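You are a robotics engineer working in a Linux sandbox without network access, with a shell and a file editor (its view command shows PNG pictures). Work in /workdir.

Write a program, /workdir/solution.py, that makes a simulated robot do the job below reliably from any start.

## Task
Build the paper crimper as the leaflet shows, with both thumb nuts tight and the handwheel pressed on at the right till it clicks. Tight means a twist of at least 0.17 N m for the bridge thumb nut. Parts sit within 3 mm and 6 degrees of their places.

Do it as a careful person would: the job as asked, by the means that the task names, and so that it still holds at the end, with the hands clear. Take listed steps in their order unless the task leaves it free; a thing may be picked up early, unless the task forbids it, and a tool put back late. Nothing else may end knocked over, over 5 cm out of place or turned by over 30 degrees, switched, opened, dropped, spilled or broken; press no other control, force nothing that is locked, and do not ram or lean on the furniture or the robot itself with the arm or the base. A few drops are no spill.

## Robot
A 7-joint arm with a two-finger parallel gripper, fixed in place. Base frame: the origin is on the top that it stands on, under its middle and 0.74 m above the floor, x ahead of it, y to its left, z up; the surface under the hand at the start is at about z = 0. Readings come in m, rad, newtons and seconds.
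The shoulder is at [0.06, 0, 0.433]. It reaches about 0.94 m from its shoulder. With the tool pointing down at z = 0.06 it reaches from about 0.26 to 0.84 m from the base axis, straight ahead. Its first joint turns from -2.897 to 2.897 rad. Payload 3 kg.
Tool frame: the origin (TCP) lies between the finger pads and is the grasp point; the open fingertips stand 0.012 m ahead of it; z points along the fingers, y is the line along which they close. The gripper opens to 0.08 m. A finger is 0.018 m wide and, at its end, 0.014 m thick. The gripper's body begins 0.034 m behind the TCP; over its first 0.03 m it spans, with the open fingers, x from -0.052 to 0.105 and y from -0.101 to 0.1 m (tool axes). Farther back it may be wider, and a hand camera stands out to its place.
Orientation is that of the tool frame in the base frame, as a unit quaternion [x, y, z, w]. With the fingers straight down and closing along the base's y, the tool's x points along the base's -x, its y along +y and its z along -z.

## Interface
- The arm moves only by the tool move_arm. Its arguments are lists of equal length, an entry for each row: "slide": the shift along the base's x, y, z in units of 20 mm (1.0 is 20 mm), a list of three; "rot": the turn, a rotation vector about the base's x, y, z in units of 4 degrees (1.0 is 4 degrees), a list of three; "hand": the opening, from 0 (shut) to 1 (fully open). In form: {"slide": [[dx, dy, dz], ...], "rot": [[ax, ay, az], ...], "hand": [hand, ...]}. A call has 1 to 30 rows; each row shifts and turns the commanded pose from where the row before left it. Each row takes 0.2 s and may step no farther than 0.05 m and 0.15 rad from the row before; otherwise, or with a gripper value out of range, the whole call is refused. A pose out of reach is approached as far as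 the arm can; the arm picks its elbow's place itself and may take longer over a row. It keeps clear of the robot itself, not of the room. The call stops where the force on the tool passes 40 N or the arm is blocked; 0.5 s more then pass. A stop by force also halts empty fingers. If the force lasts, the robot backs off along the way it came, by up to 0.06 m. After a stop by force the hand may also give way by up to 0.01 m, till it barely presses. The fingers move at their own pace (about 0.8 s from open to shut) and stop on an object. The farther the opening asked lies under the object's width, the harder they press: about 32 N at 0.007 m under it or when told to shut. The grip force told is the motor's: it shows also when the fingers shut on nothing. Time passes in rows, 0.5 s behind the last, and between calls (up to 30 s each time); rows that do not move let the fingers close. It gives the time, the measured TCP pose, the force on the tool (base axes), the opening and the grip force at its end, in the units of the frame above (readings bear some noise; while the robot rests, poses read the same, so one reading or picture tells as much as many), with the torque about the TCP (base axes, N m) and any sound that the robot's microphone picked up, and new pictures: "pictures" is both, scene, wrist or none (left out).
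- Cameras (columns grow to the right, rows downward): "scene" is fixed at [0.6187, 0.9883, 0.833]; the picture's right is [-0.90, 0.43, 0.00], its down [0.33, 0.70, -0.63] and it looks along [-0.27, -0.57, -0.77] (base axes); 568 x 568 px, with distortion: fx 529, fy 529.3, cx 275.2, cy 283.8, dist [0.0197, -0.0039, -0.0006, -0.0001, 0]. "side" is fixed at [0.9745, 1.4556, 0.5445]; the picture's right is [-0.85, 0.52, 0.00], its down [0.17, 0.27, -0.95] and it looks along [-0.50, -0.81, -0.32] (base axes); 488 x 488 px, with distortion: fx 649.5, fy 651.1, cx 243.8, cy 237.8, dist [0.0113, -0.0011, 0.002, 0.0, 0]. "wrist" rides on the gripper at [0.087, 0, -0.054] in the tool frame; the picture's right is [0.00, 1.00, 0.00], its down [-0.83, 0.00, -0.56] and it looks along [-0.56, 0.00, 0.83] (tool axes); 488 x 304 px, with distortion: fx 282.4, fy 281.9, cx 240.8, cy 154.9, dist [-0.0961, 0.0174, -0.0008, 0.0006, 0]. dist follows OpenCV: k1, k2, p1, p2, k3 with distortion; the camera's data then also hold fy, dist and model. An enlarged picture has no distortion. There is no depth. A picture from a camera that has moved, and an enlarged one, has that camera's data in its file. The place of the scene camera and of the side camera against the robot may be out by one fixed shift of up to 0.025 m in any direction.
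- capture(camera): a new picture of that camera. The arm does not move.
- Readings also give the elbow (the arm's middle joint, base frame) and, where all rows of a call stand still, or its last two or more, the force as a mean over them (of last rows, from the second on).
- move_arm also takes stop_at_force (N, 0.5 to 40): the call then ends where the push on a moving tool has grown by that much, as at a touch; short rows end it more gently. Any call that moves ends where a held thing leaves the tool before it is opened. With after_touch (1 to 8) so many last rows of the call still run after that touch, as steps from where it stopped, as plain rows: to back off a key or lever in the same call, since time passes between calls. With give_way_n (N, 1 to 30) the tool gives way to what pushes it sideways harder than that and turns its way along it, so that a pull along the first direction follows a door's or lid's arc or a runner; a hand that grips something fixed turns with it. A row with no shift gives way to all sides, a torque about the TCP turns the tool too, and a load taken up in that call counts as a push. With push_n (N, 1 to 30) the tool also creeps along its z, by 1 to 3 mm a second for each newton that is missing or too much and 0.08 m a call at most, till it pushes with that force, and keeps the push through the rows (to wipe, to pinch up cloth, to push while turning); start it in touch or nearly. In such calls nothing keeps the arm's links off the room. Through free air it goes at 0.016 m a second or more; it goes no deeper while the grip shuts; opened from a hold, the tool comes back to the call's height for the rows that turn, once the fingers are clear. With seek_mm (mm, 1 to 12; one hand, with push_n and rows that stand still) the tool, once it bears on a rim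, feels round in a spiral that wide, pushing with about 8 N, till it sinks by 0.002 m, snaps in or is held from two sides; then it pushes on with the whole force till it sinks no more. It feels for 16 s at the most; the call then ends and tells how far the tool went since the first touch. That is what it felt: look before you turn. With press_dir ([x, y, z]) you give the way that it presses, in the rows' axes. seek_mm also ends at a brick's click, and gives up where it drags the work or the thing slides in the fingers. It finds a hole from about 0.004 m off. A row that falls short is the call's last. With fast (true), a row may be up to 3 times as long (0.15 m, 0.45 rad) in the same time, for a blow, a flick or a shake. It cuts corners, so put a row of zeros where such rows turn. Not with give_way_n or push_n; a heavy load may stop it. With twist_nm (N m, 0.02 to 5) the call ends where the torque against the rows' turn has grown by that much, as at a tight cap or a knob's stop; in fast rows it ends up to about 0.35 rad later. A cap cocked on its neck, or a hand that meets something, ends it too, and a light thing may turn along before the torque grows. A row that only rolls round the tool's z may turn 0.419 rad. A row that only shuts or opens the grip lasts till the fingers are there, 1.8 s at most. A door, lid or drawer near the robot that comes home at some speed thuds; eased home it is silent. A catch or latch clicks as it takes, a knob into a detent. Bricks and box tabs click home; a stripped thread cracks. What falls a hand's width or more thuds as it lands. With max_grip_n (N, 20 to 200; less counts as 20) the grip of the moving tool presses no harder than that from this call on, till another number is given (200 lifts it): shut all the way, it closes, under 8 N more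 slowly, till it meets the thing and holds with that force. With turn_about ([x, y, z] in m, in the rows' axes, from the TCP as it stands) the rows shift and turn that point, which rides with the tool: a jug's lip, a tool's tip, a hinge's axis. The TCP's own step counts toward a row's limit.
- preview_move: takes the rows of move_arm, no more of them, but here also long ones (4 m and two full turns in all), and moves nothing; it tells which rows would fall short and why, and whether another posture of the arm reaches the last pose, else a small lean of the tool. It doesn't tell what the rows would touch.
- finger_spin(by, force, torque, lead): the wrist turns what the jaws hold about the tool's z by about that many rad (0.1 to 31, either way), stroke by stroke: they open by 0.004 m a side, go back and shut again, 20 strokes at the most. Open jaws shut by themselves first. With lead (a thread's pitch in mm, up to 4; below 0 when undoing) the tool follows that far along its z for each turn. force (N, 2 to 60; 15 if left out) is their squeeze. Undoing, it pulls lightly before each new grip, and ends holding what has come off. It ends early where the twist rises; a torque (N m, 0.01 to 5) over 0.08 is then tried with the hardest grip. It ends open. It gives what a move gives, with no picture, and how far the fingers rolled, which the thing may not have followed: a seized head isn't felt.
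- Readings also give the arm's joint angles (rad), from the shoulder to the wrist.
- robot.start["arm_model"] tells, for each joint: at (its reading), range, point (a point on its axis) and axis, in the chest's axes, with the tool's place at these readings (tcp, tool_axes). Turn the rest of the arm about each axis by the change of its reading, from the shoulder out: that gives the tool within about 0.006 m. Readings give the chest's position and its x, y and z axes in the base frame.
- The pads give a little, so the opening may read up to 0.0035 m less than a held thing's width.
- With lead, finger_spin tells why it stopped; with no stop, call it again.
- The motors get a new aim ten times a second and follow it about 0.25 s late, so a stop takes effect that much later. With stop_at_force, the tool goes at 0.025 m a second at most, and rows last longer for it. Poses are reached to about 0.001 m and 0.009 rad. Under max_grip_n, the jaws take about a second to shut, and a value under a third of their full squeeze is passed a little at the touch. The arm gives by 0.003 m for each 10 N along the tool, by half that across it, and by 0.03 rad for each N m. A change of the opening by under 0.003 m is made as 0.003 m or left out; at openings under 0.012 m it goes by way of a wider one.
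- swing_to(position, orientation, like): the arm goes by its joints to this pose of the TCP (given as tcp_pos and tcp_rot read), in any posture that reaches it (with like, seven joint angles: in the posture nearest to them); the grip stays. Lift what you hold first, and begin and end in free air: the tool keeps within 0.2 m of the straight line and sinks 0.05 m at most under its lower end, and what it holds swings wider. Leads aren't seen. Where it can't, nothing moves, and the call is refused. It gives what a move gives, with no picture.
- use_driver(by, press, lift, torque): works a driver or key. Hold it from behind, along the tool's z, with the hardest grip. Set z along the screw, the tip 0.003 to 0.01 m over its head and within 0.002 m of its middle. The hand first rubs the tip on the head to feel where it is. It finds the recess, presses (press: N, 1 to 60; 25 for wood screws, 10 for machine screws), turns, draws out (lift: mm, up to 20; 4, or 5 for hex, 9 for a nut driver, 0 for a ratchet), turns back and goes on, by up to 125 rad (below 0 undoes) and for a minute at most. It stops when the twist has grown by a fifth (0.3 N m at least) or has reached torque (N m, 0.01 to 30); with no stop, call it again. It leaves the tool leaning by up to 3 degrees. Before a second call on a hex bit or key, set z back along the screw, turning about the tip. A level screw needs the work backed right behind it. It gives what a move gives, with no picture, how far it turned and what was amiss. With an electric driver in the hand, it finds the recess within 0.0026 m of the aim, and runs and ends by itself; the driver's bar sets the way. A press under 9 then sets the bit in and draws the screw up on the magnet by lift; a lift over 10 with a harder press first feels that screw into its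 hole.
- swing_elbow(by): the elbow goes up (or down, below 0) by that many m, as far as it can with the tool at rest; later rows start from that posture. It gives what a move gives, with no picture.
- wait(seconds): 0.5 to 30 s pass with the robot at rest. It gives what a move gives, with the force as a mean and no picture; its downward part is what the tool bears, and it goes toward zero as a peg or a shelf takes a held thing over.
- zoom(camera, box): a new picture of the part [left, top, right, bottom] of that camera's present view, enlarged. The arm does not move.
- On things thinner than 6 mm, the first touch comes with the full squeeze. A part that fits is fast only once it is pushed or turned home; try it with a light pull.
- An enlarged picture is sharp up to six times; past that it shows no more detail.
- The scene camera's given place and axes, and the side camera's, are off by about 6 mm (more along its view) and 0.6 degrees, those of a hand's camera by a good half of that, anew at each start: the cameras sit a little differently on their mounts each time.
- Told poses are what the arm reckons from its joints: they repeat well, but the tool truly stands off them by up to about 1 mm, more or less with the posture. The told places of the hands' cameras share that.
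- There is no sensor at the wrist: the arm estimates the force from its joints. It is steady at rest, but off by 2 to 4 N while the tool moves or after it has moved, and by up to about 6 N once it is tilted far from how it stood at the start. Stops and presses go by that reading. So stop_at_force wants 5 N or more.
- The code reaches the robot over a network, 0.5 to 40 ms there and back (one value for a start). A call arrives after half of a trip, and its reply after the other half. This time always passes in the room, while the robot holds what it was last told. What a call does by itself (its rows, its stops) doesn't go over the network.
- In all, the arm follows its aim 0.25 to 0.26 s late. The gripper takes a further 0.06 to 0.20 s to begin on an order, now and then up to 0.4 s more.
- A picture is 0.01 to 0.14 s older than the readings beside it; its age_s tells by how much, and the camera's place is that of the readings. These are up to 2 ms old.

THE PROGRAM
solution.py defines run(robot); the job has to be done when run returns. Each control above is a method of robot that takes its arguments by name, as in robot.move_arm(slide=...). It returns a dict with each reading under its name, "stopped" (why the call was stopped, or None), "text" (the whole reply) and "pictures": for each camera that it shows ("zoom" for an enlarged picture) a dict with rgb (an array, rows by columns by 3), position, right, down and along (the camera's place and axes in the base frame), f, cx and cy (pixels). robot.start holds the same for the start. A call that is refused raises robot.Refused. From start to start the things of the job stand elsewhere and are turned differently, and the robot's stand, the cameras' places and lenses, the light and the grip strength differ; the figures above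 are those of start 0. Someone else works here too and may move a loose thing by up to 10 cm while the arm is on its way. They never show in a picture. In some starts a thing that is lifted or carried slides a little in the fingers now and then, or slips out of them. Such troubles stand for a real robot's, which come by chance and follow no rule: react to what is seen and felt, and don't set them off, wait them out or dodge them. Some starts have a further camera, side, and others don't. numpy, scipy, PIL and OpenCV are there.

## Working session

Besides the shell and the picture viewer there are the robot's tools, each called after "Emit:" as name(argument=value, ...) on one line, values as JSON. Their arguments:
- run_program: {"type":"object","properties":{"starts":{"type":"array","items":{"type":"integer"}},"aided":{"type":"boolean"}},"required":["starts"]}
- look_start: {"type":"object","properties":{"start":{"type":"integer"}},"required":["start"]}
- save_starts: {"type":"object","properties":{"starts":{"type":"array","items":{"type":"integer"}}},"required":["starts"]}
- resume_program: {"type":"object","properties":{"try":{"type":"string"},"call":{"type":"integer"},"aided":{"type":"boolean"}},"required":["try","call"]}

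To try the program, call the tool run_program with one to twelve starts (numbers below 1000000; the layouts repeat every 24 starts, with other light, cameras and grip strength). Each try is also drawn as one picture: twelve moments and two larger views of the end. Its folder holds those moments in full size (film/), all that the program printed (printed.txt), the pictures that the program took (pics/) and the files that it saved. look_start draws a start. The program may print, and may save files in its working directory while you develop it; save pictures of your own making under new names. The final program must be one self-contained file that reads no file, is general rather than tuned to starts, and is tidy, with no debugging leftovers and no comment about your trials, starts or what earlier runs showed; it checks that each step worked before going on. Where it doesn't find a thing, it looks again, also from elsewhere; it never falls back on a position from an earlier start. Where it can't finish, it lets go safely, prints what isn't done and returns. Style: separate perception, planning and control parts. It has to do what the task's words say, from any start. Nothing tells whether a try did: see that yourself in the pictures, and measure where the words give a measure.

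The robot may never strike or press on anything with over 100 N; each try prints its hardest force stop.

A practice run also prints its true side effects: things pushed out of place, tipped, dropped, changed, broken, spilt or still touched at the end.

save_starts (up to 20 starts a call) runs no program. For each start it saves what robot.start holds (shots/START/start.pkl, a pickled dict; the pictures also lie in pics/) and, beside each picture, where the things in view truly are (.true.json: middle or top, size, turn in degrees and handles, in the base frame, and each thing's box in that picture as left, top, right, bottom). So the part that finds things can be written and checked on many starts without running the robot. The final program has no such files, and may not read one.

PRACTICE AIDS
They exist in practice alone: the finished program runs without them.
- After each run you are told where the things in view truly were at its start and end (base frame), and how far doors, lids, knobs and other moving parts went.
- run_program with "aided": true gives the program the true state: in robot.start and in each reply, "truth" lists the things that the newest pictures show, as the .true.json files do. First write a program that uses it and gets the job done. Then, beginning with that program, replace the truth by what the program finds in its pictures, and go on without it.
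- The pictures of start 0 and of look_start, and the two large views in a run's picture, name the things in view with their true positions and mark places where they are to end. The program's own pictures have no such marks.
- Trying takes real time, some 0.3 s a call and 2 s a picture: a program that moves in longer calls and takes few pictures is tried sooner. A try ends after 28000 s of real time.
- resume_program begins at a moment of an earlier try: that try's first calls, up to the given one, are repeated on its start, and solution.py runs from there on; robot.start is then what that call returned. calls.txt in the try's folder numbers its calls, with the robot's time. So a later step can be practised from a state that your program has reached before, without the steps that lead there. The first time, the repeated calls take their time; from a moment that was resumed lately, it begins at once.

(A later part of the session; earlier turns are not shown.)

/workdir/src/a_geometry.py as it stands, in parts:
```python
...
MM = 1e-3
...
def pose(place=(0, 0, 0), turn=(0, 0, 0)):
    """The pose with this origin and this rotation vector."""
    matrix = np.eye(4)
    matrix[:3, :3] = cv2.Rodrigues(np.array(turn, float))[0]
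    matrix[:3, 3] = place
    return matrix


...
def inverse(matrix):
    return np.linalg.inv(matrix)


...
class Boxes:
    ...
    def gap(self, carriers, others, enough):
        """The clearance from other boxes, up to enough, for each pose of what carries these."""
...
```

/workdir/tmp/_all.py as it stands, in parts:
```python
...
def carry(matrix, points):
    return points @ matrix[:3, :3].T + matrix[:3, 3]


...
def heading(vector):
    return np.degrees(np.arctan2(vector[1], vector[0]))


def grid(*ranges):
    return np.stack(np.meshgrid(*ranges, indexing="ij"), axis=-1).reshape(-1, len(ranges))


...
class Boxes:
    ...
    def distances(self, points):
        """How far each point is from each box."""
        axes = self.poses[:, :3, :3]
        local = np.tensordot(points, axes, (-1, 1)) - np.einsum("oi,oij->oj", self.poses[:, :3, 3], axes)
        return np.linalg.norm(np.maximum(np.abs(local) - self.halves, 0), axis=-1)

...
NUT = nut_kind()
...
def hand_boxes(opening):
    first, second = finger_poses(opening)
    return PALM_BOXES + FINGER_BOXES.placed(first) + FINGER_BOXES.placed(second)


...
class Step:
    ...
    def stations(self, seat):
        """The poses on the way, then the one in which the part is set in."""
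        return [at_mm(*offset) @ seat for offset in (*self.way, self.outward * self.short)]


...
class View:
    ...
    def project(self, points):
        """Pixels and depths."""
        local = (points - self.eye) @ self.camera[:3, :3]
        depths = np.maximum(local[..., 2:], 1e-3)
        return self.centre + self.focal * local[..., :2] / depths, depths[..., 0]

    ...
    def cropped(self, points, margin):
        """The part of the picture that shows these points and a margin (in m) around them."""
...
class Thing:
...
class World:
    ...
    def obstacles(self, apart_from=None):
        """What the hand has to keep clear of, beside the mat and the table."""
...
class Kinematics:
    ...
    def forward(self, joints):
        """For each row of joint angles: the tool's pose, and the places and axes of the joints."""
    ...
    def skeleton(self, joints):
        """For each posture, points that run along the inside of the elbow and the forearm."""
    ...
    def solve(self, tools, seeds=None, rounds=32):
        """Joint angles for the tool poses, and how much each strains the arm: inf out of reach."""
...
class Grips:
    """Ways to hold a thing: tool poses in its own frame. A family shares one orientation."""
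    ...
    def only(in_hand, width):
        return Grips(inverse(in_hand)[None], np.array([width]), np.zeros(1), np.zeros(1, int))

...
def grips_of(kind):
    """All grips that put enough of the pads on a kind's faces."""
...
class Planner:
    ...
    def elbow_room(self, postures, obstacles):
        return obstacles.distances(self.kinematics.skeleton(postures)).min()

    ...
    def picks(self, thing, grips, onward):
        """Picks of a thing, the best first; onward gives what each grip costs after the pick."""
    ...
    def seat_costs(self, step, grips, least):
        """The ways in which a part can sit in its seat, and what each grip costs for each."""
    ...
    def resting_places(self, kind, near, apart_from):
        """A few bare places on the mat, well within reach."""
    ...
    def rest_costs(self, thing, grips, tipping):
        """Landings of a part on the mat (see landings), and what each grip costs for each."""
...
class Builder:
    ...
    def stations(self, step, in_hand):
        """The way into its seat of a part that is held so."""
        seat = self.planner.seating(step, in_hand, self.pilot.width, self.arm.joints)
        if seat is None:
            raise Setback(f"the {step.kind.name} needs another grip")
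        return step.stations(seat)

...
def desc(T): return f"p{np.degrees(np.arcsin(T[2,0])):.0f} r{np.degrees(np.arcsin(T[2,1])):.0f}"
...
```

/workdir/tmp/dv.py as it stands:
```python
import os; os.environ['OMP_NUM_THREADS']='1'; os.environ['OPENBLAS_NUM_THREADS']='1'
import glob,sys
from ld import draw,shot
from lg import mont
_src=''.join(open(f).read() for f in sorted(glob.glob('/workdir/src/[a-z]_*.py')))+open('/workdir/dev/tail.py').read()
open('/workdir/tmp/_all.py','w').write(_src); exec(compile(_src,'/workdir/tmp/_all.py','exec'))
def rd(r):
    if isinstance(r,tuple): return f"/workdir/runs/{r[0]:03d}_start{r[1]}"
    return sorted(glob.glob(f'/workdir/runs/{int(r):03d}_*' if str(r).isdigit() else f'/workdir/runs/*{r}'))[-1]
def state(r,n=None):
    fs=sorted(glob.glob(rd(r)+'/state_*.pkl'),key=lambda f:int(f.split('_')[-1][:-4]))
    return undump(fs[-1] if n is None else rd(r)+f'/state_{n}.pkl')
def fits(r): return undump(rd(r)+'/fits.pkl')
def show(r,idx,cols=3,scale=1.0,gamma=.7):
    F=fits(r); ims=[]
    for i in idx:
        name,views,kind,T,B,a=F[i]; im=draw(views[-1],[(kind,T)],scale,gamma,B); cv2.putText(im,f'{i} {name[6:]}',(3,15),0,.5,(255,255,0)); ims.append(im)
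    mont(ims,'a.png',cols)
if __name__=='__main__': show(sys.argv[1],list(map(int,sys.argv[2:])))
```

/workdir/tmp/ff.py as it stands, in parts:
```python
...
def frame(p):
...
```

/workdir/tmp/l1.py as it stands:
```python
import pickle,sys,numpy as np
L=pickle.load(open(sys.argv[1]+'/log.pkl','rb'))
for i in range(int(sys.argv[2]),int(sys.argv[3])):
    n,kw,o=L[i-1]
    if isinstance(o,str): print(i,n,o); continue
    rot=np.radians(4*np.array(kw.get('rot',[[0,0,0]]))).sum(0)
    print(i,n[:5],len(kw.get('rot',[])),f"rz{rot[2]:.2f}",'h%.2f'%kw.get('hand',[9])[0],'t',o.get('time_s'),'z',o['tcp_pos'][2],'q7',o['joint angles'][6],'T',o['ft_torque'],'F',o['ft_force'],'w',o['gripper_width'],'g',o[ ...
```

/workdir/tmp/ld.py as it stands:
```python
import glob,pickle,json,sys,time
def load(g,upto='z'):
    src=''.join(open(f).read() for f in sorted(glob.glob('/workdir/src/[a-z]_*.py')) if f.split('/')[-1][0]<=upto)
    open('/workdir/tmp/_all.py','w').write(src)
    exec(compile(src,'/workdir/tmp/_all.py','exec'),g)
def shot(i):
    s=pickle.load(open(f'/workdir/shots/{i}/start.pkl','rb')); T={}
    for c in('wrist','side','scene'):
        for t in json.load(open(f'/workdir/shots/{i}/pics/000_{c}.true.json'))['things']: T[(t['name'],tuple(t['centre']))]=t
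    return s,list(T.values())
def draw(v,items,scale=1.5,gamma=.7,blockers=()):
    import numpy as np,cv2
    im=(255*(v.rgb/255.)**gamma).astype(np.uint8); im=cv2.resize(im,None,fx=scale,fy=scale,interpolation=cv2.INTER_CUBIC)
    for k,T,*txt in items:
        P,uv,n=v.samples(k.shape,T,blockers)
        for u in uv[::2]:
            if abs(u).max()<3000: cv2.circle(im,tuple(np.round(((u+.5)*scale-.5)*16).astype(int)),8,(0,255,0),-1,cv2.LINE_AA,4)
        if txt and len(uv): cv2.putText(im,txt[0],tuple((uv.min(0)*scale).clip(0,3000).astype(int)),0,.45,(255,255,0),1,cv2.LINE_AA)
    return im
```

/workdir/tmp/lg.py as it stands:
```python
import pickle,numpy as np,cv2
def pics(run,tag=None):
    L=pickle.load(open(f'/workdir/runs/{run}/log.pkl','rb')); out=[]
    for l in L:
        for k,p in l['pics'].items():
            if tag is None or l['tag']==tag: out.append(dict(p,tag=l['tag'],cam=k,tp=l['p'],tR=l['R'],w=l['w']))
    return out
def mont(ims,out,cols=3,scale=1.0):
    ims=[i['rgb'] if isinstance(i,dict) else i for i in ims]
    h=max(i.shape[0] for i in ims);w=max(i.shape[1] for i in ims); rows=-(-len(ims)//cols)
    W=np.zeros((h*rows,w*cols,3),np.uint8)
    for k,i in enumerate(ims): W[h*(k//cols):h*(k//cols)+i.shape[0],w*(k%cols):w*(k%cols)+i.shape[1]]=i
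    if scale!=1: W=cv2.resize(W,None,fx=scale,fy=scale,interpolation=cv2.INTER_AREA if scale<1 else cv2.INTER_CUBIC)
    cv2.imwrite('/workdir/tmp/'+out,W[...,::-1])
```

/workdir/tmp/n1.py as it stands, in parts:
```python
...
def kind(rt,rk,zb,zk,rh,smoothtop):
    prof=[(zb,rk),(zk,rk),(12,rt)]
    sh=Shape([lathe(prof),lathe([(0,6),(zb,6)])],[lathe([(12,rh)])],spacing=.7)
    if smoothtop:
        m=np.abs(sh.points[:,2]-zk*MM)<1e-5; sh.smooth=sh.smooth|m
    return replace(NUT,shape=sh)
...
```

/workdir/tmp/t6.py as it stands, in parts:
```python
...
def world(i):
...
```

View /workdir/runs/028_start3/film.png

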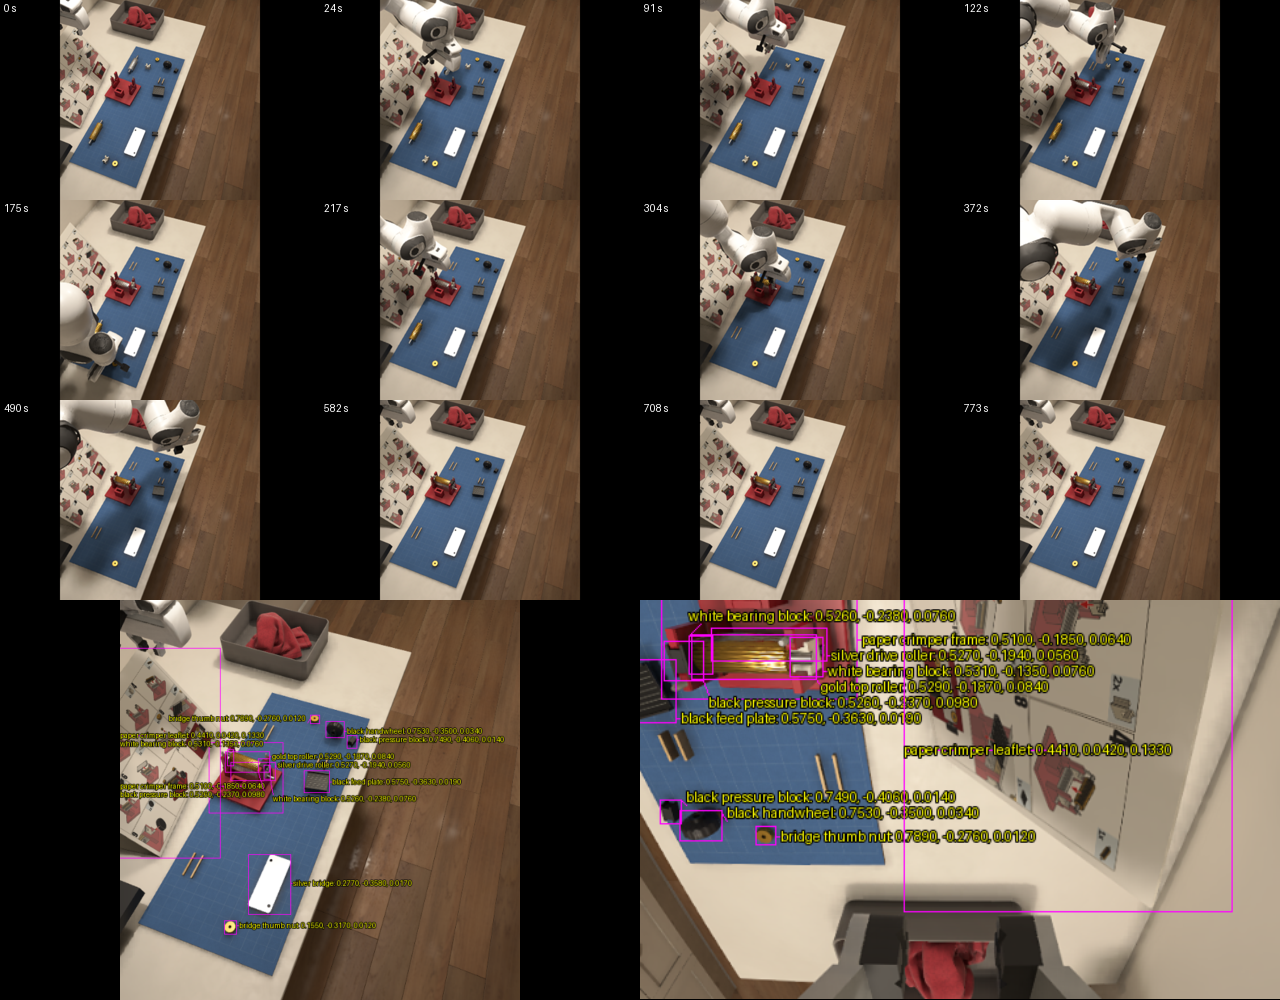

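```bash
cd /workdir; sed -i "s/    if isinstance(o,str): print(i,n,o); continue/    if isinstance(o,str) or 'tcp_pos' not in o: print(i,n); continue/" tmp/l1.py; cd tmp; cat > t.py <<'E'
from dv import *
np.set_printoptions(precision=3,suppress=True,linewidth=150)
b,_,_=state((28,3),194); K=b.planner.kinematics
for q in ([-0.932, 1.272, 0.36, 1.445, -0.579, -0.152, -3.239],[-0.929, 1.293, 0.389, 1.431, -0.466, -0.14, -3.379]):
    T,P,A=K.forward(np.array([q])); ob=b.world.obstacles()
    print('wrist',P[0,5],'axis6',A[0,5],'p7',P[0,6]); print(ob.distances(K.skeleton(np.array([q]))).min(-1))
    for s in (-.08,-.04,.04,.08): print(s,ob.distances(P[0,5]+s*A[0,5]).min())
print(K.low,K.high)
b,_,(st,)=state((28,4),282); W=b.world; P=b.planner
print(len(W.bare),[(t.kind.name,t.middle,round(t.quality,2),t.doubt) for t in W.loose]); print('mat',W.mat[:3,3],heading(W.mat[:3,0]),'leaf',None if W.leaflet is None else W.leaflet[:3,3])
held=b.pilot.held; here=Thing(NUT,b.arm.tool@held.pose); print(P.resting_places(NUT,here.middle,here))
pairs,c=P.rest_costs(here,Grips.only(held.pose,b.pilot.width),False); print(c.ravel()); print(held.pose)
E
python t.py
```

```text
wrist [ 0.517 -0.347  0.159] axis6 [0.298 0.953 0.06 ] p7 [ 0.647 -0.387  0.134]
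[[0.282 0.27  0.255 0.339 0.334 0.246 0.168 0.115]]
-0.08 0.13878769819966852
-0.04 0.1297899730027066
0.04 0.07946152607129893
0.08 0.05093553568387722
wrist [ 0.525 -0.337  0.155] axis6 [0.379 0.914 0.148] p7 [ 0.653 -0.386  0.129]
[[0.279 0.268 0.252 0.337 0.326 0.238 0.158 0.103]]
-0.08 0.12561021875973097
-0.04 0.11931580801803232
0.04 0.07062376895803489
0.08 0.05028973177118426
[-2.792 -1.658 -0.8    0.51  -2.792 -0.506 -3.578] [2.792 1.658 0.8   2.967 2.792 3.054 2.007]
2754 [('feed plate', array([0.459, 0.615, 0.021]), np.float64(0.65), 0.003), ('handwheel', array([0.427, 0.746, 0.032]), np.float64(0.75), 0.003), ('thumb nut', array([0.263, 0.804, 0.012]), np.float64(0.89), 0.003)]
mat [0.34  0.472 0.002] 88.43438008565737 leaf [-0.025  0.489  0.002]
[array([0.319, 0.301, 0.   ]), array([0.353, 0.228, 0.   ]), array([0.444, 0.341, 0.   ])]
[inf inf inf inf inf inf inf inf inf inf inf inf inf inf inf inf inf inf inf inf inf inf inf inf inf inf inf inf inf inf inf inf inf inf inf inf]
[[ 1.     0.    -0.008 -0.   ]
 [ 0.    -1.    -0.003  0.   ]
 [-0.008  0.003 -1.     0.016]
 [ 0.     0.     0.     1.   ]]
```

```bash
cd /workdir/tmp; cat > t.py <<'E'
from dv import *
np.set_printoptions(precision=2,suppress=True,linewidth=170)
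b,_,(st,)=state((28,4),282); W=b.world; P=b.planner; K=P.kinematics
held=b.pilot.held
th=Thing(NUT,pose((0.32,0.3,0.006)))
pk=list(P.picks(th,grips_of(NUT),lambda g:P.seat_costs(st,g,0.6*MM)[1].min(0))); print([(round(p.cost,1),desc(p.tool)) for p in pk])
ih=pk[0].in_hand if pk else held.pose
seats,c=P.seat_costs(st,Grips.only(ih,0.0245),0.5*MM); print(c.ravel())
ob=W.obstacles()
for i in np.argsort(c[:,0])[:8]:
    way=[W.frame.pose@s@inverse(ih) for s in st.stations(seats[i])]
    q,s=K.solve(np.array(way)); print(i,q[0],s,P.elbow_room(q,ob),hand_boxes(0.0245).gap(np.array(way),ob,0.01))
print(P.failures)
E
python t.py; cat ../src/a_geometry.py
```

```text
[(np.float64(0.8), 'p0 r0'), (np.float64(0.8), 'p0 r0'), (np.float64(0.8), 'p0 r0'), (np.float64(0.8), 'p0 r0'), (np.float64(0.8), 'p0 r0'), (np.float64(0.8), 'p0 r0'), (np.float64(0.8), 'p0 r0'), (np.float64(0.8), 'p0 r0'), (np.float64(0.8), 'p0 r0'), (np.float64(0.8), 'p0 r0'), (np.float64(0.8), 'p0 r0'), (np.float64(1.0), 'p0 r0'), (np.float64(1.6), 'p0 r0'), (np.float64(1.6), 'p0 r0'), (np.float64(1.6), 'p0 r0'), (np.float64(2.9), 'p0 r0')]
[0.   0.   0.   0.   0.   0.   0.   0.   0.   0.   0.   0.07 1.13 1.58 1.59 1.26 0.1  0.   0.   0.   0.   0.   0.   0.  ]
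8 [ 1.16  0.52 -0.    2.13 -0.    0.49 -2.48] [0. 0. 0.] 0.20566623427079486 [0.01 0.01 0.01]
20 [ 1.16  0.52 -0.    2.13 -0.    0.49  0.66] [0. 0. 0.] 0.20565076288892545 [0.01 0.01 0.01]
7 [ 1.16  0.52 -0.    2.13 -0.    0.49 -2.22] [0. 0. 0.] 0.2056643545570836 [0.01 0.01 0.01]
19 [ 1.16  0.52 -0.    2.13 -0.    0.49  0.93] [0. 0. 0.] 0.20565263156893143 [0.01 0.01 0.01]
9 [ 1.16  0.52 -0.    2.13 -0.    0.49 -2.74] [0. 0. 0.] 0.20566758652339526 [0.01 0.01 0.01]
21 [ 1.16  0.52 -0.    2.13 -0.    0.49  0.4 ] [0. 0. 0.] 0.2056494210971201 [0.01 0.01 0.01]
18 [ 1.16  0.52 -0.    2.13 -0.    0.49  1.19] [0. 0. 0.] 0.20565490089191826 [0.01 0.01 0.01]
6 [ 1.16  0.52 -0.    2.13 -0.    0.49 -1.95] [0. 0. 0.] 0.20566207658390653 [0.01 0.01 0.01]
[array([[-0.71,  0.7 , -0.  ,  0.28],
       [ 0.7 ,  0.71,  0.  ,  0.23],
       [ 0.  , -0.  , -1.  ,  0.02],
       [ 0.  ,  0.  ,  0.  ,  1.  ]])]
"""Builds the paper crimper as its leaflet shows.

The program has six parts: geometry, models of the things, perception (model edges fitted to
pictures), planning (reach, clearance, grips and routes), control of the arm, and the job itself.
Poses are 4 x 4 matrices in metres; the models are written in millimetres.
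"""
import itertools
from contextlib import contextmanager, suppress
from dataclasses import dataclass, field, replace
from functools import cache, cached_property

import cv2
import numpy as np
from scipy.linalg import block_diag
from scipy.spatial import ConvexHull
from scipy.spatial.transform import Rotation


class Setback(Exception):
    """Something went wrong that another attempt may mend."""


# ================================================================================================
# Geometry
# ================================================================================================

MM = 1e-3
AXIS_X, AXIS_Y, UP = np.eye(3)
SIDES = (1, -1)


def unit(vectors):
    return vectors / np.maximum(np.linalg.norm(vectors, axis=-1, keepdims=True), 1e-12)


def pose(place=(0, 0, 0), turn=(0, 0, 0)):
    """The pose with this origin and this rotation vector."""
    matrix = np.eye(4)
    matrix[:3, :3] = cv2.Rodrigues(np.array(turn, float))[0]
    matrix[:3, 3] = place
    return matrix


def at_mm(x=0, y=0, z=0):
    return pose(np.array([x, y, z]) * MM)


def turned(axis, degrees):
    return pose(turn=np.asarray(axis) * np.radians(degrees))


def from_axes(place, x, y, z):
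    matrix = pose(place)
    left, _, right = np.linalg.svd(np.column_stack([x, y, z]))
    matrix[:3, :3] = left @ right
    return matrix


def inverse(matrix):
    return np.linalg.inv(matrix)


def carry(matrix, points):
    return points @ matrix[:3, :3].T + matrix[:3, 3]


def shifted(matrix, shift):
    return pose(shift) @ matrix


def difference(start, end):
    """Shift and rotation vector, in the outer axes, from one pose (or many) to another."""
    rotation = end[..., :3, :3] @ np.swapaxes(start[..., :3, :3], -1, -2)
    shift = end[..., :3, 3] - start[..., :3, 3]
    return np.concatenate([shift, Rotation.from_matrix(rotation).as_rotvec()], axis=-1)


def nudged(matrix, change):
    """The pose after a shift and a turn about its own origin, as difference gives them."""
    result = pose(turn=change[3:]) @ matrix
    result[:3, 3] = matrix[:3, 3] + change[:3]
    return result


def apart(first, second):
    """Distance in m and angle in degrees between two poses."""
    change = difference(first, second)
    return np.linalg.norm(change[:3]), np.degrees(np.linalg.norm(change[3:]))


def between(start, end, step, turn_step=0.12):
    """Poses along the straight way, without its start, no farther apart than the steps."""
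    change = difference(start, end)
    count = max(np.linalg.norm(change[:3]) / step, np.linalg.norm(change[3:]) / turn_step, 1)
    count = int(np.ceil(count - 1e-6))
    return [nudged(start, change * k / count) for k in range(1, count + 1)]


def heading(vector):
    return np.degrees(np.arctan2(vector[1], vector[0]))


def grid(*ranges):
    return np.stack(np.meshgrid(*ranges, indexing="ij"), axis=-1).reshape(-1, len(ranges))


def spread(half, step):
    """Values from -half to half, a step apart, with zero among them."""
    count = int(half / step + 1e-6)
    return np.arange(-count, count + 1) * step


def ramp(values, low, high):
    return np.clip((values - low) / (high - low), 0, 1)


@dataclass
class Boxes:
    """Oriented boxes: what clearances are reckoned with."""
    poses: np.ndarray
    halves: np.ndarray

    @staticmethod
    def of(*spans):
        """Boxes from (x0, x1, y0, y1, z0, z1) in mm."""
        spans = np.array(spans, float).reshape(-1, 3, 2) * MM
        return Boxes(np.array([pose(span.mean(1)) for span in spans]), np.ptp(spans, axis=2) / 2)

    def __add__(self, other):
        return Boxes(np.concatenate([self.poses, other.poses]),
                     np.concatenate([self.halves, other.halves]))

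    def placed(self, matrix):
        return Boxes(matrix @ self.poses, self.halves)

    def grown(self, margin):
        return Boxes(self.poses, self.halves + margin)

    def lowest(self, carriers):
        """The height of the lowest corner, for each pose of what carries the boxes."""
        rows = (carriers[:, None] @ self.poses)[..., 2, :]
        return (rows[..., 3] - (np.abs(rows[..., :3]) * self.halves).sum(-1)).min(1)

    def distances(self, points):
        """How far each point is from each box."""
        axes = self.poses[:, :3, :3]
        local = np.tensordot(points, axes, (-1, 1)) - np.einsum("oi,oij->oj", self.poses[:, :3, 3], axes)
        return np.linalg.norm(np.maximum(np.abs(local) - self.halves, 0), axis=-1)

    def gap(self, carriers, others, enough):
        """The clearance from other boxes, up to enough, for each pose of what carries these."""
        poses = carriers[:, None] @ self.poses
        rough = others.distances(poses[..., :3, 3]) - np.linalg.norm(self.halves, axis=1)[:, None]
        carrier, mine, theirs = np.nonzero(rough < enough)
        relative = inverse(others.poses)[theirs] @ poses[carrier, mine]
        gaps = np.full(len(carriers), enough)
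        np.minimum.at(gaps, carrier, separation(relative, others.halves[theirs], self.halves[mine]))
        return gaps


def separation(relative, first, second):
    """The widest gap between pairs of boxes along their fifteen separating axes."""
    rotation, offset = relative[:, :3, :3], relative[:, :3, 3]
    size = np.abs(rotation)
    faces = np.abs(offset) - first - np.einsum("nij,nj->ni", size, second)
    backs = (np.abs(np.einsum("ni,nij->nj", offset, rotation)) - second
             - np.einsum("ni,nij->nj", first, size))
    a, b = [1, 2, 0], [2, 0, 1]
    edges = (np.abs(offset[:, b, None] * rotation[:, a] - offset[:, a, None] * rotation[:, b])
             - first[:, a, None] * size[:, b] - first[:, b, None] * size[:, a]
             - second[:, None, a] * size[:, :, b] - second[:, None, b] * size[:, :, a])
    edges = np.where(size < 0.999, edges / np.sqrt(np.maximum(1 - size ** 2, 1e-6)), -1)
    return np.column_stack([faces, backs, edges.reshape(-1, 9)]).max(1, initial=-1)
```

```bash
cd /workdir; python tmp/l1.py runs/028_start0 498 505 | cut -c1-170; python tmp/l1.py runs/028_start0 521 527 | cut -c1-170; python tmp/l1.py runs/025_start1 508 513 | cut -c1-170; cat src/c_vision.py | sed -n '95,275p'
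```

```text
498 move_ 2 rz-0.00 h0.83 t 1134.3 z 0.0302 q7 -1.915 T [0.18, 0.0, -0.21] F [0.4, -0.7, -0.1] w 0.0662 g 0.0  
499 move_ 2 rz0.00 h0.00 t 1135.6 z 0.0301 q7 -1.913 T [0.15, 0.0, -0.23] F [0.4, -0.5, -0.5] w 0.0555 g 31.9  
500 move_ 4 rz0.00 h0.00 t 1136.9 z 0.0532 q7 -1.904 T [0.11, 0.01, -0.13] F [1.1, -1.4, 0.9] w 0.0555 g 31.8  
501 move_ 4 rz0.00 h0.00 t 1138.5 z 0.173 q7 -1.969 T [0.08, 0.05, -0.24] F [0.6, -1.2, 1.3] w 0.0555 g 31.8  
502 swing 0 rz0.00 h9.00 t 1139.9 z 0.1776 q7 -1.574 T [0.09, 0.01, -0.15] F [1.4, -0.2, -0.3] w 0.0 g 23.1 ing left the tool;  thud
503 swing 0 rz0.00 h9.00 t 1141.2 z 0.1736 q7 -1.958 T [0.03, 0.06, -0.11] F [0.9, 0.2, 1.0] w 0.0 g 24.2  
504 swing 0 rz0.00 h9.00 t 1144.6 z 0.4806 q7 0.021 T [0.03, -0.01, -0.17] F [0.5, -0.5, 2.2] w 0.0 g 24.5  
521 move_ 2 rz0.00 h0.83 t 1164.2 z 0.024 q7 1.58 T [-0.01, 0.04, -0.04] F [1.2, 0.1, 0.8] w 0.0661 g 0.1  
522 move_ 2 rz0.00 h0.00 t 1166.0 z 0.024 q7 1.574 T [0.05, 0.0, -0.17] F [1.1, -0.2, 0.5] w 0.056 g 32.1  
523 move_ 5 rz0.00 h0.00 t 1167.8 z 0.0499 q7 1.583 T [0.08, -0.06, -0.12] F [1.2, -0.5, 0.8] w 0.056 g 31.6  
524 move_ 3 rz-0.00 h0.00 t 1169.0 z 0.1391 q7 1.58 T [0.15, 0.11, -0.3] F [1.2, -2.0, -0.5] w 0.0307 g 0.1 row 3: the held thi 
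525 swing 0 rz0.00 h9.00 t 1171.8 z 0.3604 q7 0.054 T [0.04, 0.17, -0.19] F [2.1, -0.4, -0.3] w 0.0 g 25.2  
526 capture
508 move_ 2 rz0.00 h0.75 t 857.4 z 0.0353 q7 -0.604 T [-0.17, 0.28, 0.18] F [2.9, 0.8, 2.2] w 0.0606 g 0.1  
509 move_ 2 rz0.00 h0.00 t 858.7 z 0.0353 q7 -0.607 T [-0.1, 0.09, 0.21] F [1.0, 0.1, 1.5] w 0.0493 g 29.0  
510 move_ 5 rz-0.00 h0.00 t 860.2 z 0.0601 q7 -0.606 T [-0.08, -0.13, 0.07] F [-0.9, 0.8, 4.0] w 0.0429 g 8.7  
511 move_ 2 rz-0.00 h0.00 t 861.1 z 0.1031 q7 -0.606 T [-0.01, 0.04, 0.3] F [0.9, 0.4, 0.7] w 0.0 g 20.5 row 2: the held thi 
512 move_ 2 rz0.00 h0.00 t 862.1 z 0.162 q7 -0.606 T [-0.07, 0.11, 0.23] F [1.9, 0.1, 1.0] w 0.0 g 19.8  
                           cv2.BORDER_TRANSPARENT)
        return View(canvas, self.camera, focal, centre, self.mat_colour)

    def read(self, image, pixels):
        """An image's values at these pixels; zero outside the picture."""
        column, row = np.moveaxis(np.clip(np.rint(pixels), 0, self.size - 1).astype(int), -1, 0)
        return image[row, column] * self.shows(pixels, 0)

    @cached_property
    def colours(self):
        """How well each pixel goes with each colour, from 0 to 1."""
        red, green, blue = cv2.split(cv2.blur(logarithm(self.rgb), (3, 3)) - self.mat_colour)
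        light = (red + green + blue) / 3
        redness, yellowness = red - green - 0.3, green - blue - 0.33
        warmth = redness + yellowness
        plain = ramp(warmth, -0.5, -0.3) * ramp(warmth, 0.4, 0.22)
        return {"red": ramp(redness, 0.3, 0.5) * ramp(redness - yellowness, 0.1, 0.3),
                "pink": ramp(redness - yellowness, 0.1, 0.25) * ramp(warmth, 0, 0.15),
                "gold": ramp(yellowness, 0.2, 0.4) * ramp(redness - yellowness, 0.2, 0),
                "blue": ramp(warmth, -0.3, -0.45),
                "black": plain * ramp(light, 0.25, -0.2),
                "bright": plain * ramp(light, -0.7, -0.25)}

    @cached_property
    def edge_maps(self):
        """For each of eight directions, how strong an edge of that direction lies near a pixel."""
        across = cv2.Sobel(self.tone, cv2.CV_32F, 1, 0, scale=0.25)
        down = cv2.Sobel(self.tone, cv2.CV_32F, 0, 1, scale=0.25)
        xx, yy, xy = (across ** 2).sum(2), (down ** 2).sum(2), (across * down).sum(2)
        strength = np.maximum(np.hypot(xx - yy, 2 * xy) ** 0.5 - self.grain, 0)
        strength /= strength + 6 + self.grain
        direction = np.arctan2(2 * xy, xx - yy) / 2
        return np.array([cv2.GaussianBlur(strength * np.cos(direction - k * np.pi / 8) ** 8,
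                                          (0, 0), 0.8) for k in range(8)])

    def outline(self, body, placing):
        """The mask of the pixels that a body covers."""
        mask = np.zeros(self.rgb.shape[:2], np.uint8)
        for hull in body.hulls:
            pixels = np.clip(self.project(carry(placing, hull.points))[0], -1e4, 1e4)
            cv2.fillConvexPoly(mask, cv2.convexHull(np.rint(pixels * 16).astype(np.int32)), 1, shift=4)
        return mask

    def samples(self, shape, placing, blockers=()):
        """The edge points of a shape that can be seen: places, pixels and normals in the picture."""
        index = shape.visible(carry(inverse(placing), self.eye))
        points = carry(placing, shape.points[index])
        free = unhidden(points, self.eye, blockers)
        points, tangents = points[free], shape.tangents[index[free]] @ placing[:3, :3].T
        pixels = self.project(points)[0]
        along = unit(self.project(points + 1e-4 * tangents)[0] - pixels)
        return points, pixels, along[:, ::-1] * (1, -1)


def unhidden(points, eye, blockers):
    """Which points no blocker (a body and its pose) hides from the eye."""
    free = np.ones(len(points), bool)
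    for body, placing in blockers:
        back = inverse(placing)
        local, origin = carry(back, points), carry(back, eye)
        misses = np.linalg.norm(np.cross(unit(local - origin), body.middle - origin), axis=1)
        index = np.flatnonzero(free & (misses < body.radius))
        if len(index):
            free[index] = ~body.hides(local[index], origin)
    return free


def camera_pose(picture):
    return from_axes(picture["position"], picture["right"], picture["down"], picture["along"])


def edge_offsets(view, pixels, normals, reach):
    """How far along its normal each sample has an edge in the picture, and how clear that is."""
    steps = np.arange(-reach - 2, reach + 3.0)
    along = normals[:, ::-1] * (-1, 1)
    spots = (pixels[:, None, None] + steps[:, None, None] * normals[:, None, None]
             + spread(3, 1.5)[:, None] * along[:, None, None])
    spots = spots.astype(np.float32).reshape(len(pixels), -1, 2)
    tones = cv2.remap(view.tone, spots, None, cv2.INTER_LINEAR, borderMode=cv2.BORDER_REPLICATE)
    tones = tones.reshape(len(pixels), len(steps), -1, 3).mean(2)
    slopes = np.linalg.norm(tones[:, 2:] - tones[:, :-2], axis=2)
    before, peak, after = slopes[:, :-2], slopes[:, 1:-1], slopes[:, 2:]
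    offsets = steps[2:-2] + 0.5 * (before - after) / np.minimum(before - 2 * peak + after, -1e-6)
    is_edge = (peak >= before) & (peak > after) & (peak > 1.8 * view.grain)
    offsets = np.where(is_edge, offsets, 0)
    merit = is_edge * np.sqrt(peak) * np.exp(-0.5 * (offsets / (0.6 * reach)) ** 2)
    best = np.arange(len(pixels)), merit.argmax(1)
    return offsets[best], is_edge[best] * np.minimum(1, peak[best] / (6 * view.grain))


def stiffness(millimetres, degrees, axes=np.eye(4)):
    """The weight matrix of a pose that is known this well along and about the given axes."""
    deviations = np.concatenate([np.multiply(millimetres, MM), np.radians(degrees)])
    rotation = np.kron(np.eye(2), axes[:3, :3])
    return rotation @ np.diag(deviations ** -2.0) @ rotation.T


@dataclass
class Fit:
    pose: np.ndarray
    weight: np.ndarray     # what the pictures say about the pose, as a weight matrix
    support: float         # the share of the model's edges that the pictures confirm
    colour: float          # the share of its outline that has the right colour
    spill: float           # the same for a band around the outline
    seen: float            # the share of its edges that is neither hidden nor out of the picture

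    @property
    def quality(self):
        contrast = max(self.colour - self.spill, 0) ** 2
        return (self.support + 0.4 * contrast * (1 - self.support)) * min(1.0, 0.2 + self.colour)


def evidence(view, kind, placing, blockers, slack):
    """The weight matrix and the pull that a picture's edges put on a model's pose."""
    points, pixels, normals = view.samples(kind.shape, placing, blockers)
    inside = view.shows(pixels)
    if inside.sum() < 10:
        return np.zeros((6, 6)), np.zeros(6)
    points, pixels, normals = points[inside], pixels[inside], normals[inside]
    pixel = view.pixel_size(points.mean(0))
    reach = int(np.clip(np.ceil(slack / pixel), 2, 24))
    offsets, clarity = edge_offsets(view, pixels, normals, reach)
    rates = np.column_stack([normals * view.focal, -((pixels - view.centre) * normals).sum(1)])
    rates = (rates / view.project(points)[1][:, None]) @ view.camera[:3, :3].T
    # Blur makes a thing look a little bigger or smaller than it is: a seventh unknown.
    outward = pixels - pixels.mean(0)
    swelling = (outward * normals).sum(1) / np.linalg.norm(outward, axis=1).mean()
    rates = np.column_stack([rates, np.cross(points - placing[:3, 3], rates), swelling])
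    blur = np.hypot(0.3, 0.1 * MM / pixel) + 0.25 * (reach - 2)
    trust = clarity / (1 + (offsets / (0.3 * reach)) ** 2) * 40 / max(len(points), 200) / blur ** 2
    weight, pull = rates.T @ (rates * trust[:, None]), rates.T @ (trust * offsets)
    shared = weight[:6, 6] / (weight[6, 6] + blur ** -2)
    return weight[:6, :6] - np.outer(shared, weight[6, :6]), pull[:6] - shared * pull[6]


def fit(views, kind, guess, prior, blockers=(), expected=None, slack=2.5 * MM):
    """Moves a model onto the edges in the pictures, from a guess that is off by up to slack."""
    expected = guess if expected is None else expected
    placing = guess
    for share in (1, 0.8, 0.6, 0.45, 0.3, 0.2, 0.1, 0, 0, 0):
        weight, pull = map(sum, zip(*[evidence(view, kind, placing, blockers, share * slack)
                                      for view in views]))
        pull = pull - prior @ difference(expected, placing)
        placing = nudged(placing, np.linalg.solve(weight + prior, pull))
    return Fit(placing, weight, *agreement(views, kind, placing, blockers))


def agreement(views, kind, placing, blockers=()):
    """Support, colour, spill and seen share (see Fit) of a model at a pose."""
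    results = []
    for view in views:
        view = view.cropped(carry(placing, kind.shape.corners), 12 * MM)
        _, pixels, normals = view.samples(kind.shape, placing, blockers)
        inside = view.shows(pixels)
        if inside.sum() < 10:
            continue
        pixel = view.pixel_size(carry(placing, kind.shape.middle))
        near = max(0.8, 0.3 * MM / pixel)
        offsets, clarity = edge_offsets(view, pixels[inside], normals[inside], int(near) + 2)
        support = np.mean(np.sqrt(clarity) * ramp(np.abs(offsets), 1.5 * near, 0.75 * near))
        outline = view.outline(kind.shape, placing)
        band = np.ones((2 * int(1 + MM / pixel) + 1,) * 2, np.uint8)
        core = np.argwhere(cv2.erode(outline, band))[::5, ::-1]
        ring = np.argwhere(cv2.dilate(outline, band, iterations=2) > cv2.dilate(outline, band))[::5, ::-1]
        depth = pixel * view.focal - kind.shape.radius / 2
        shares = []
        for area in (core, ring):
            local = np.column_stack([(area - view.centre) / view.focal, np.ones(len(area))]) * depth
            area = area[unhidden(carry(view.camera, local), view.eye, blockers)]
            shares.append(view.read(view.colours[kind.colour], area).sum() / max(len(area), 1))
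        total = len(kind.shape.visible(carry(inverse(placing), view.eye)))
        results.append((support, *shares, inside.sum() / total))
    if not results:
        return 0.0, 0.0, 0.0, 0.0
    results = np.array(results)
    return *np.average(results[:, :3], axis=0, weights=results[:, 3]), results[:, 3].max()
```

```bash
cd /workdir/tmp; cat > t.py <<'E'
from dv import *
F=fits((28,0))
ims=[]
for i,z in ((116,19.3),(114,19.3)):
    name,views,kind,T,B,a=F[i]; v=views[-1]
    xs=np.arange(-32,32,0.125); g=grid(xs,xs,[z])*MM
    px=v.project(carry(T,g))[0].astype(np.float32).reshape(len(xs),len(xs),2)
    im=cv2.remap(v.rgb,px,None,cv2.INTER_LINEAR); ims.append(im)
    p=im[:,200:312].mean((1,2)); pk=[k for k in range(2,len(p)-2) if p[k]==p[k-2:k+3].max() and p[k]>np.median(p)+30]
    print([(round(xs[k],1),round((p[k-10:k+10]>(p[k]+np.median(p))/2).sum()/8,2)) for k in pk if 10<k<500])
    k=min(pk,key=lambda k:abs(xs[k])); r=im[k-1:k+2].mean((0,2)); on=np.flatnonzero((r>np.median(p)+35)&(abs(xs)<29.5)); print(xs[on[0]],xs[on[-1]])
E
python t.py
```

```text
[(np.float64(-19.0), np.float64(0.5)), (np.float64(-12.6), np.float64(0.5)), (np.float64(-6.1), np.float64(0.5)), (np.float64(0.2), np.float64(0.5)), (np.float64(6.6), np.float64(0.5)), (np.float64(13.0), np.float64(0.62)), (np.float64(19.4), np.float64(0.62))]
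-28.25 27.375
[(np.float64(-30.5), np.float64(2.5)), (np.float64(-29.9), np.float64(1.88)), (np.float64(-18.9), np.float64(0.62)), (np.float64(-12.5), np.float64(0.62)), (np.float64(-6.2), np.float64(0.5)), (np.float64(0.0), np.float64(0.5)), (np.float64(6.5), np.float64(0.5)), (np.float64(12.8), np.float64(0.5)), (np.float64(19.1), np.float64(0.62))]
-29.375 26.875
```

```bash
cd /workdir/tmp; cat > t.py <<'E'
from dv import *
F=fits((28,4)); F0=fits((28,0))
ims=[]
def crop(v,k,T,B,drawit=True):
    v=v.cropped(carry(T,k.shape.corners),0.004); return cv2.resize(draw(v,[(k,T)] if drawit else [],400/v.size[0],.8,B),(400,360))
for FF,i in ((F,72),(F,73),(F,75)):
    name,views,kind,T,B,a=FF[i]; ims.append(crop(views[0],kind,T,B,i!=75))
for FF,i in ((F0,43),(F0,45),(F0,47)):
    name,views,kind,T,B,a=FF[i]; ims.append(crop(views[-1],kind,T,B))
mont(ims,'a.png',3)
E
python t.py
```

```text
(no output)
```

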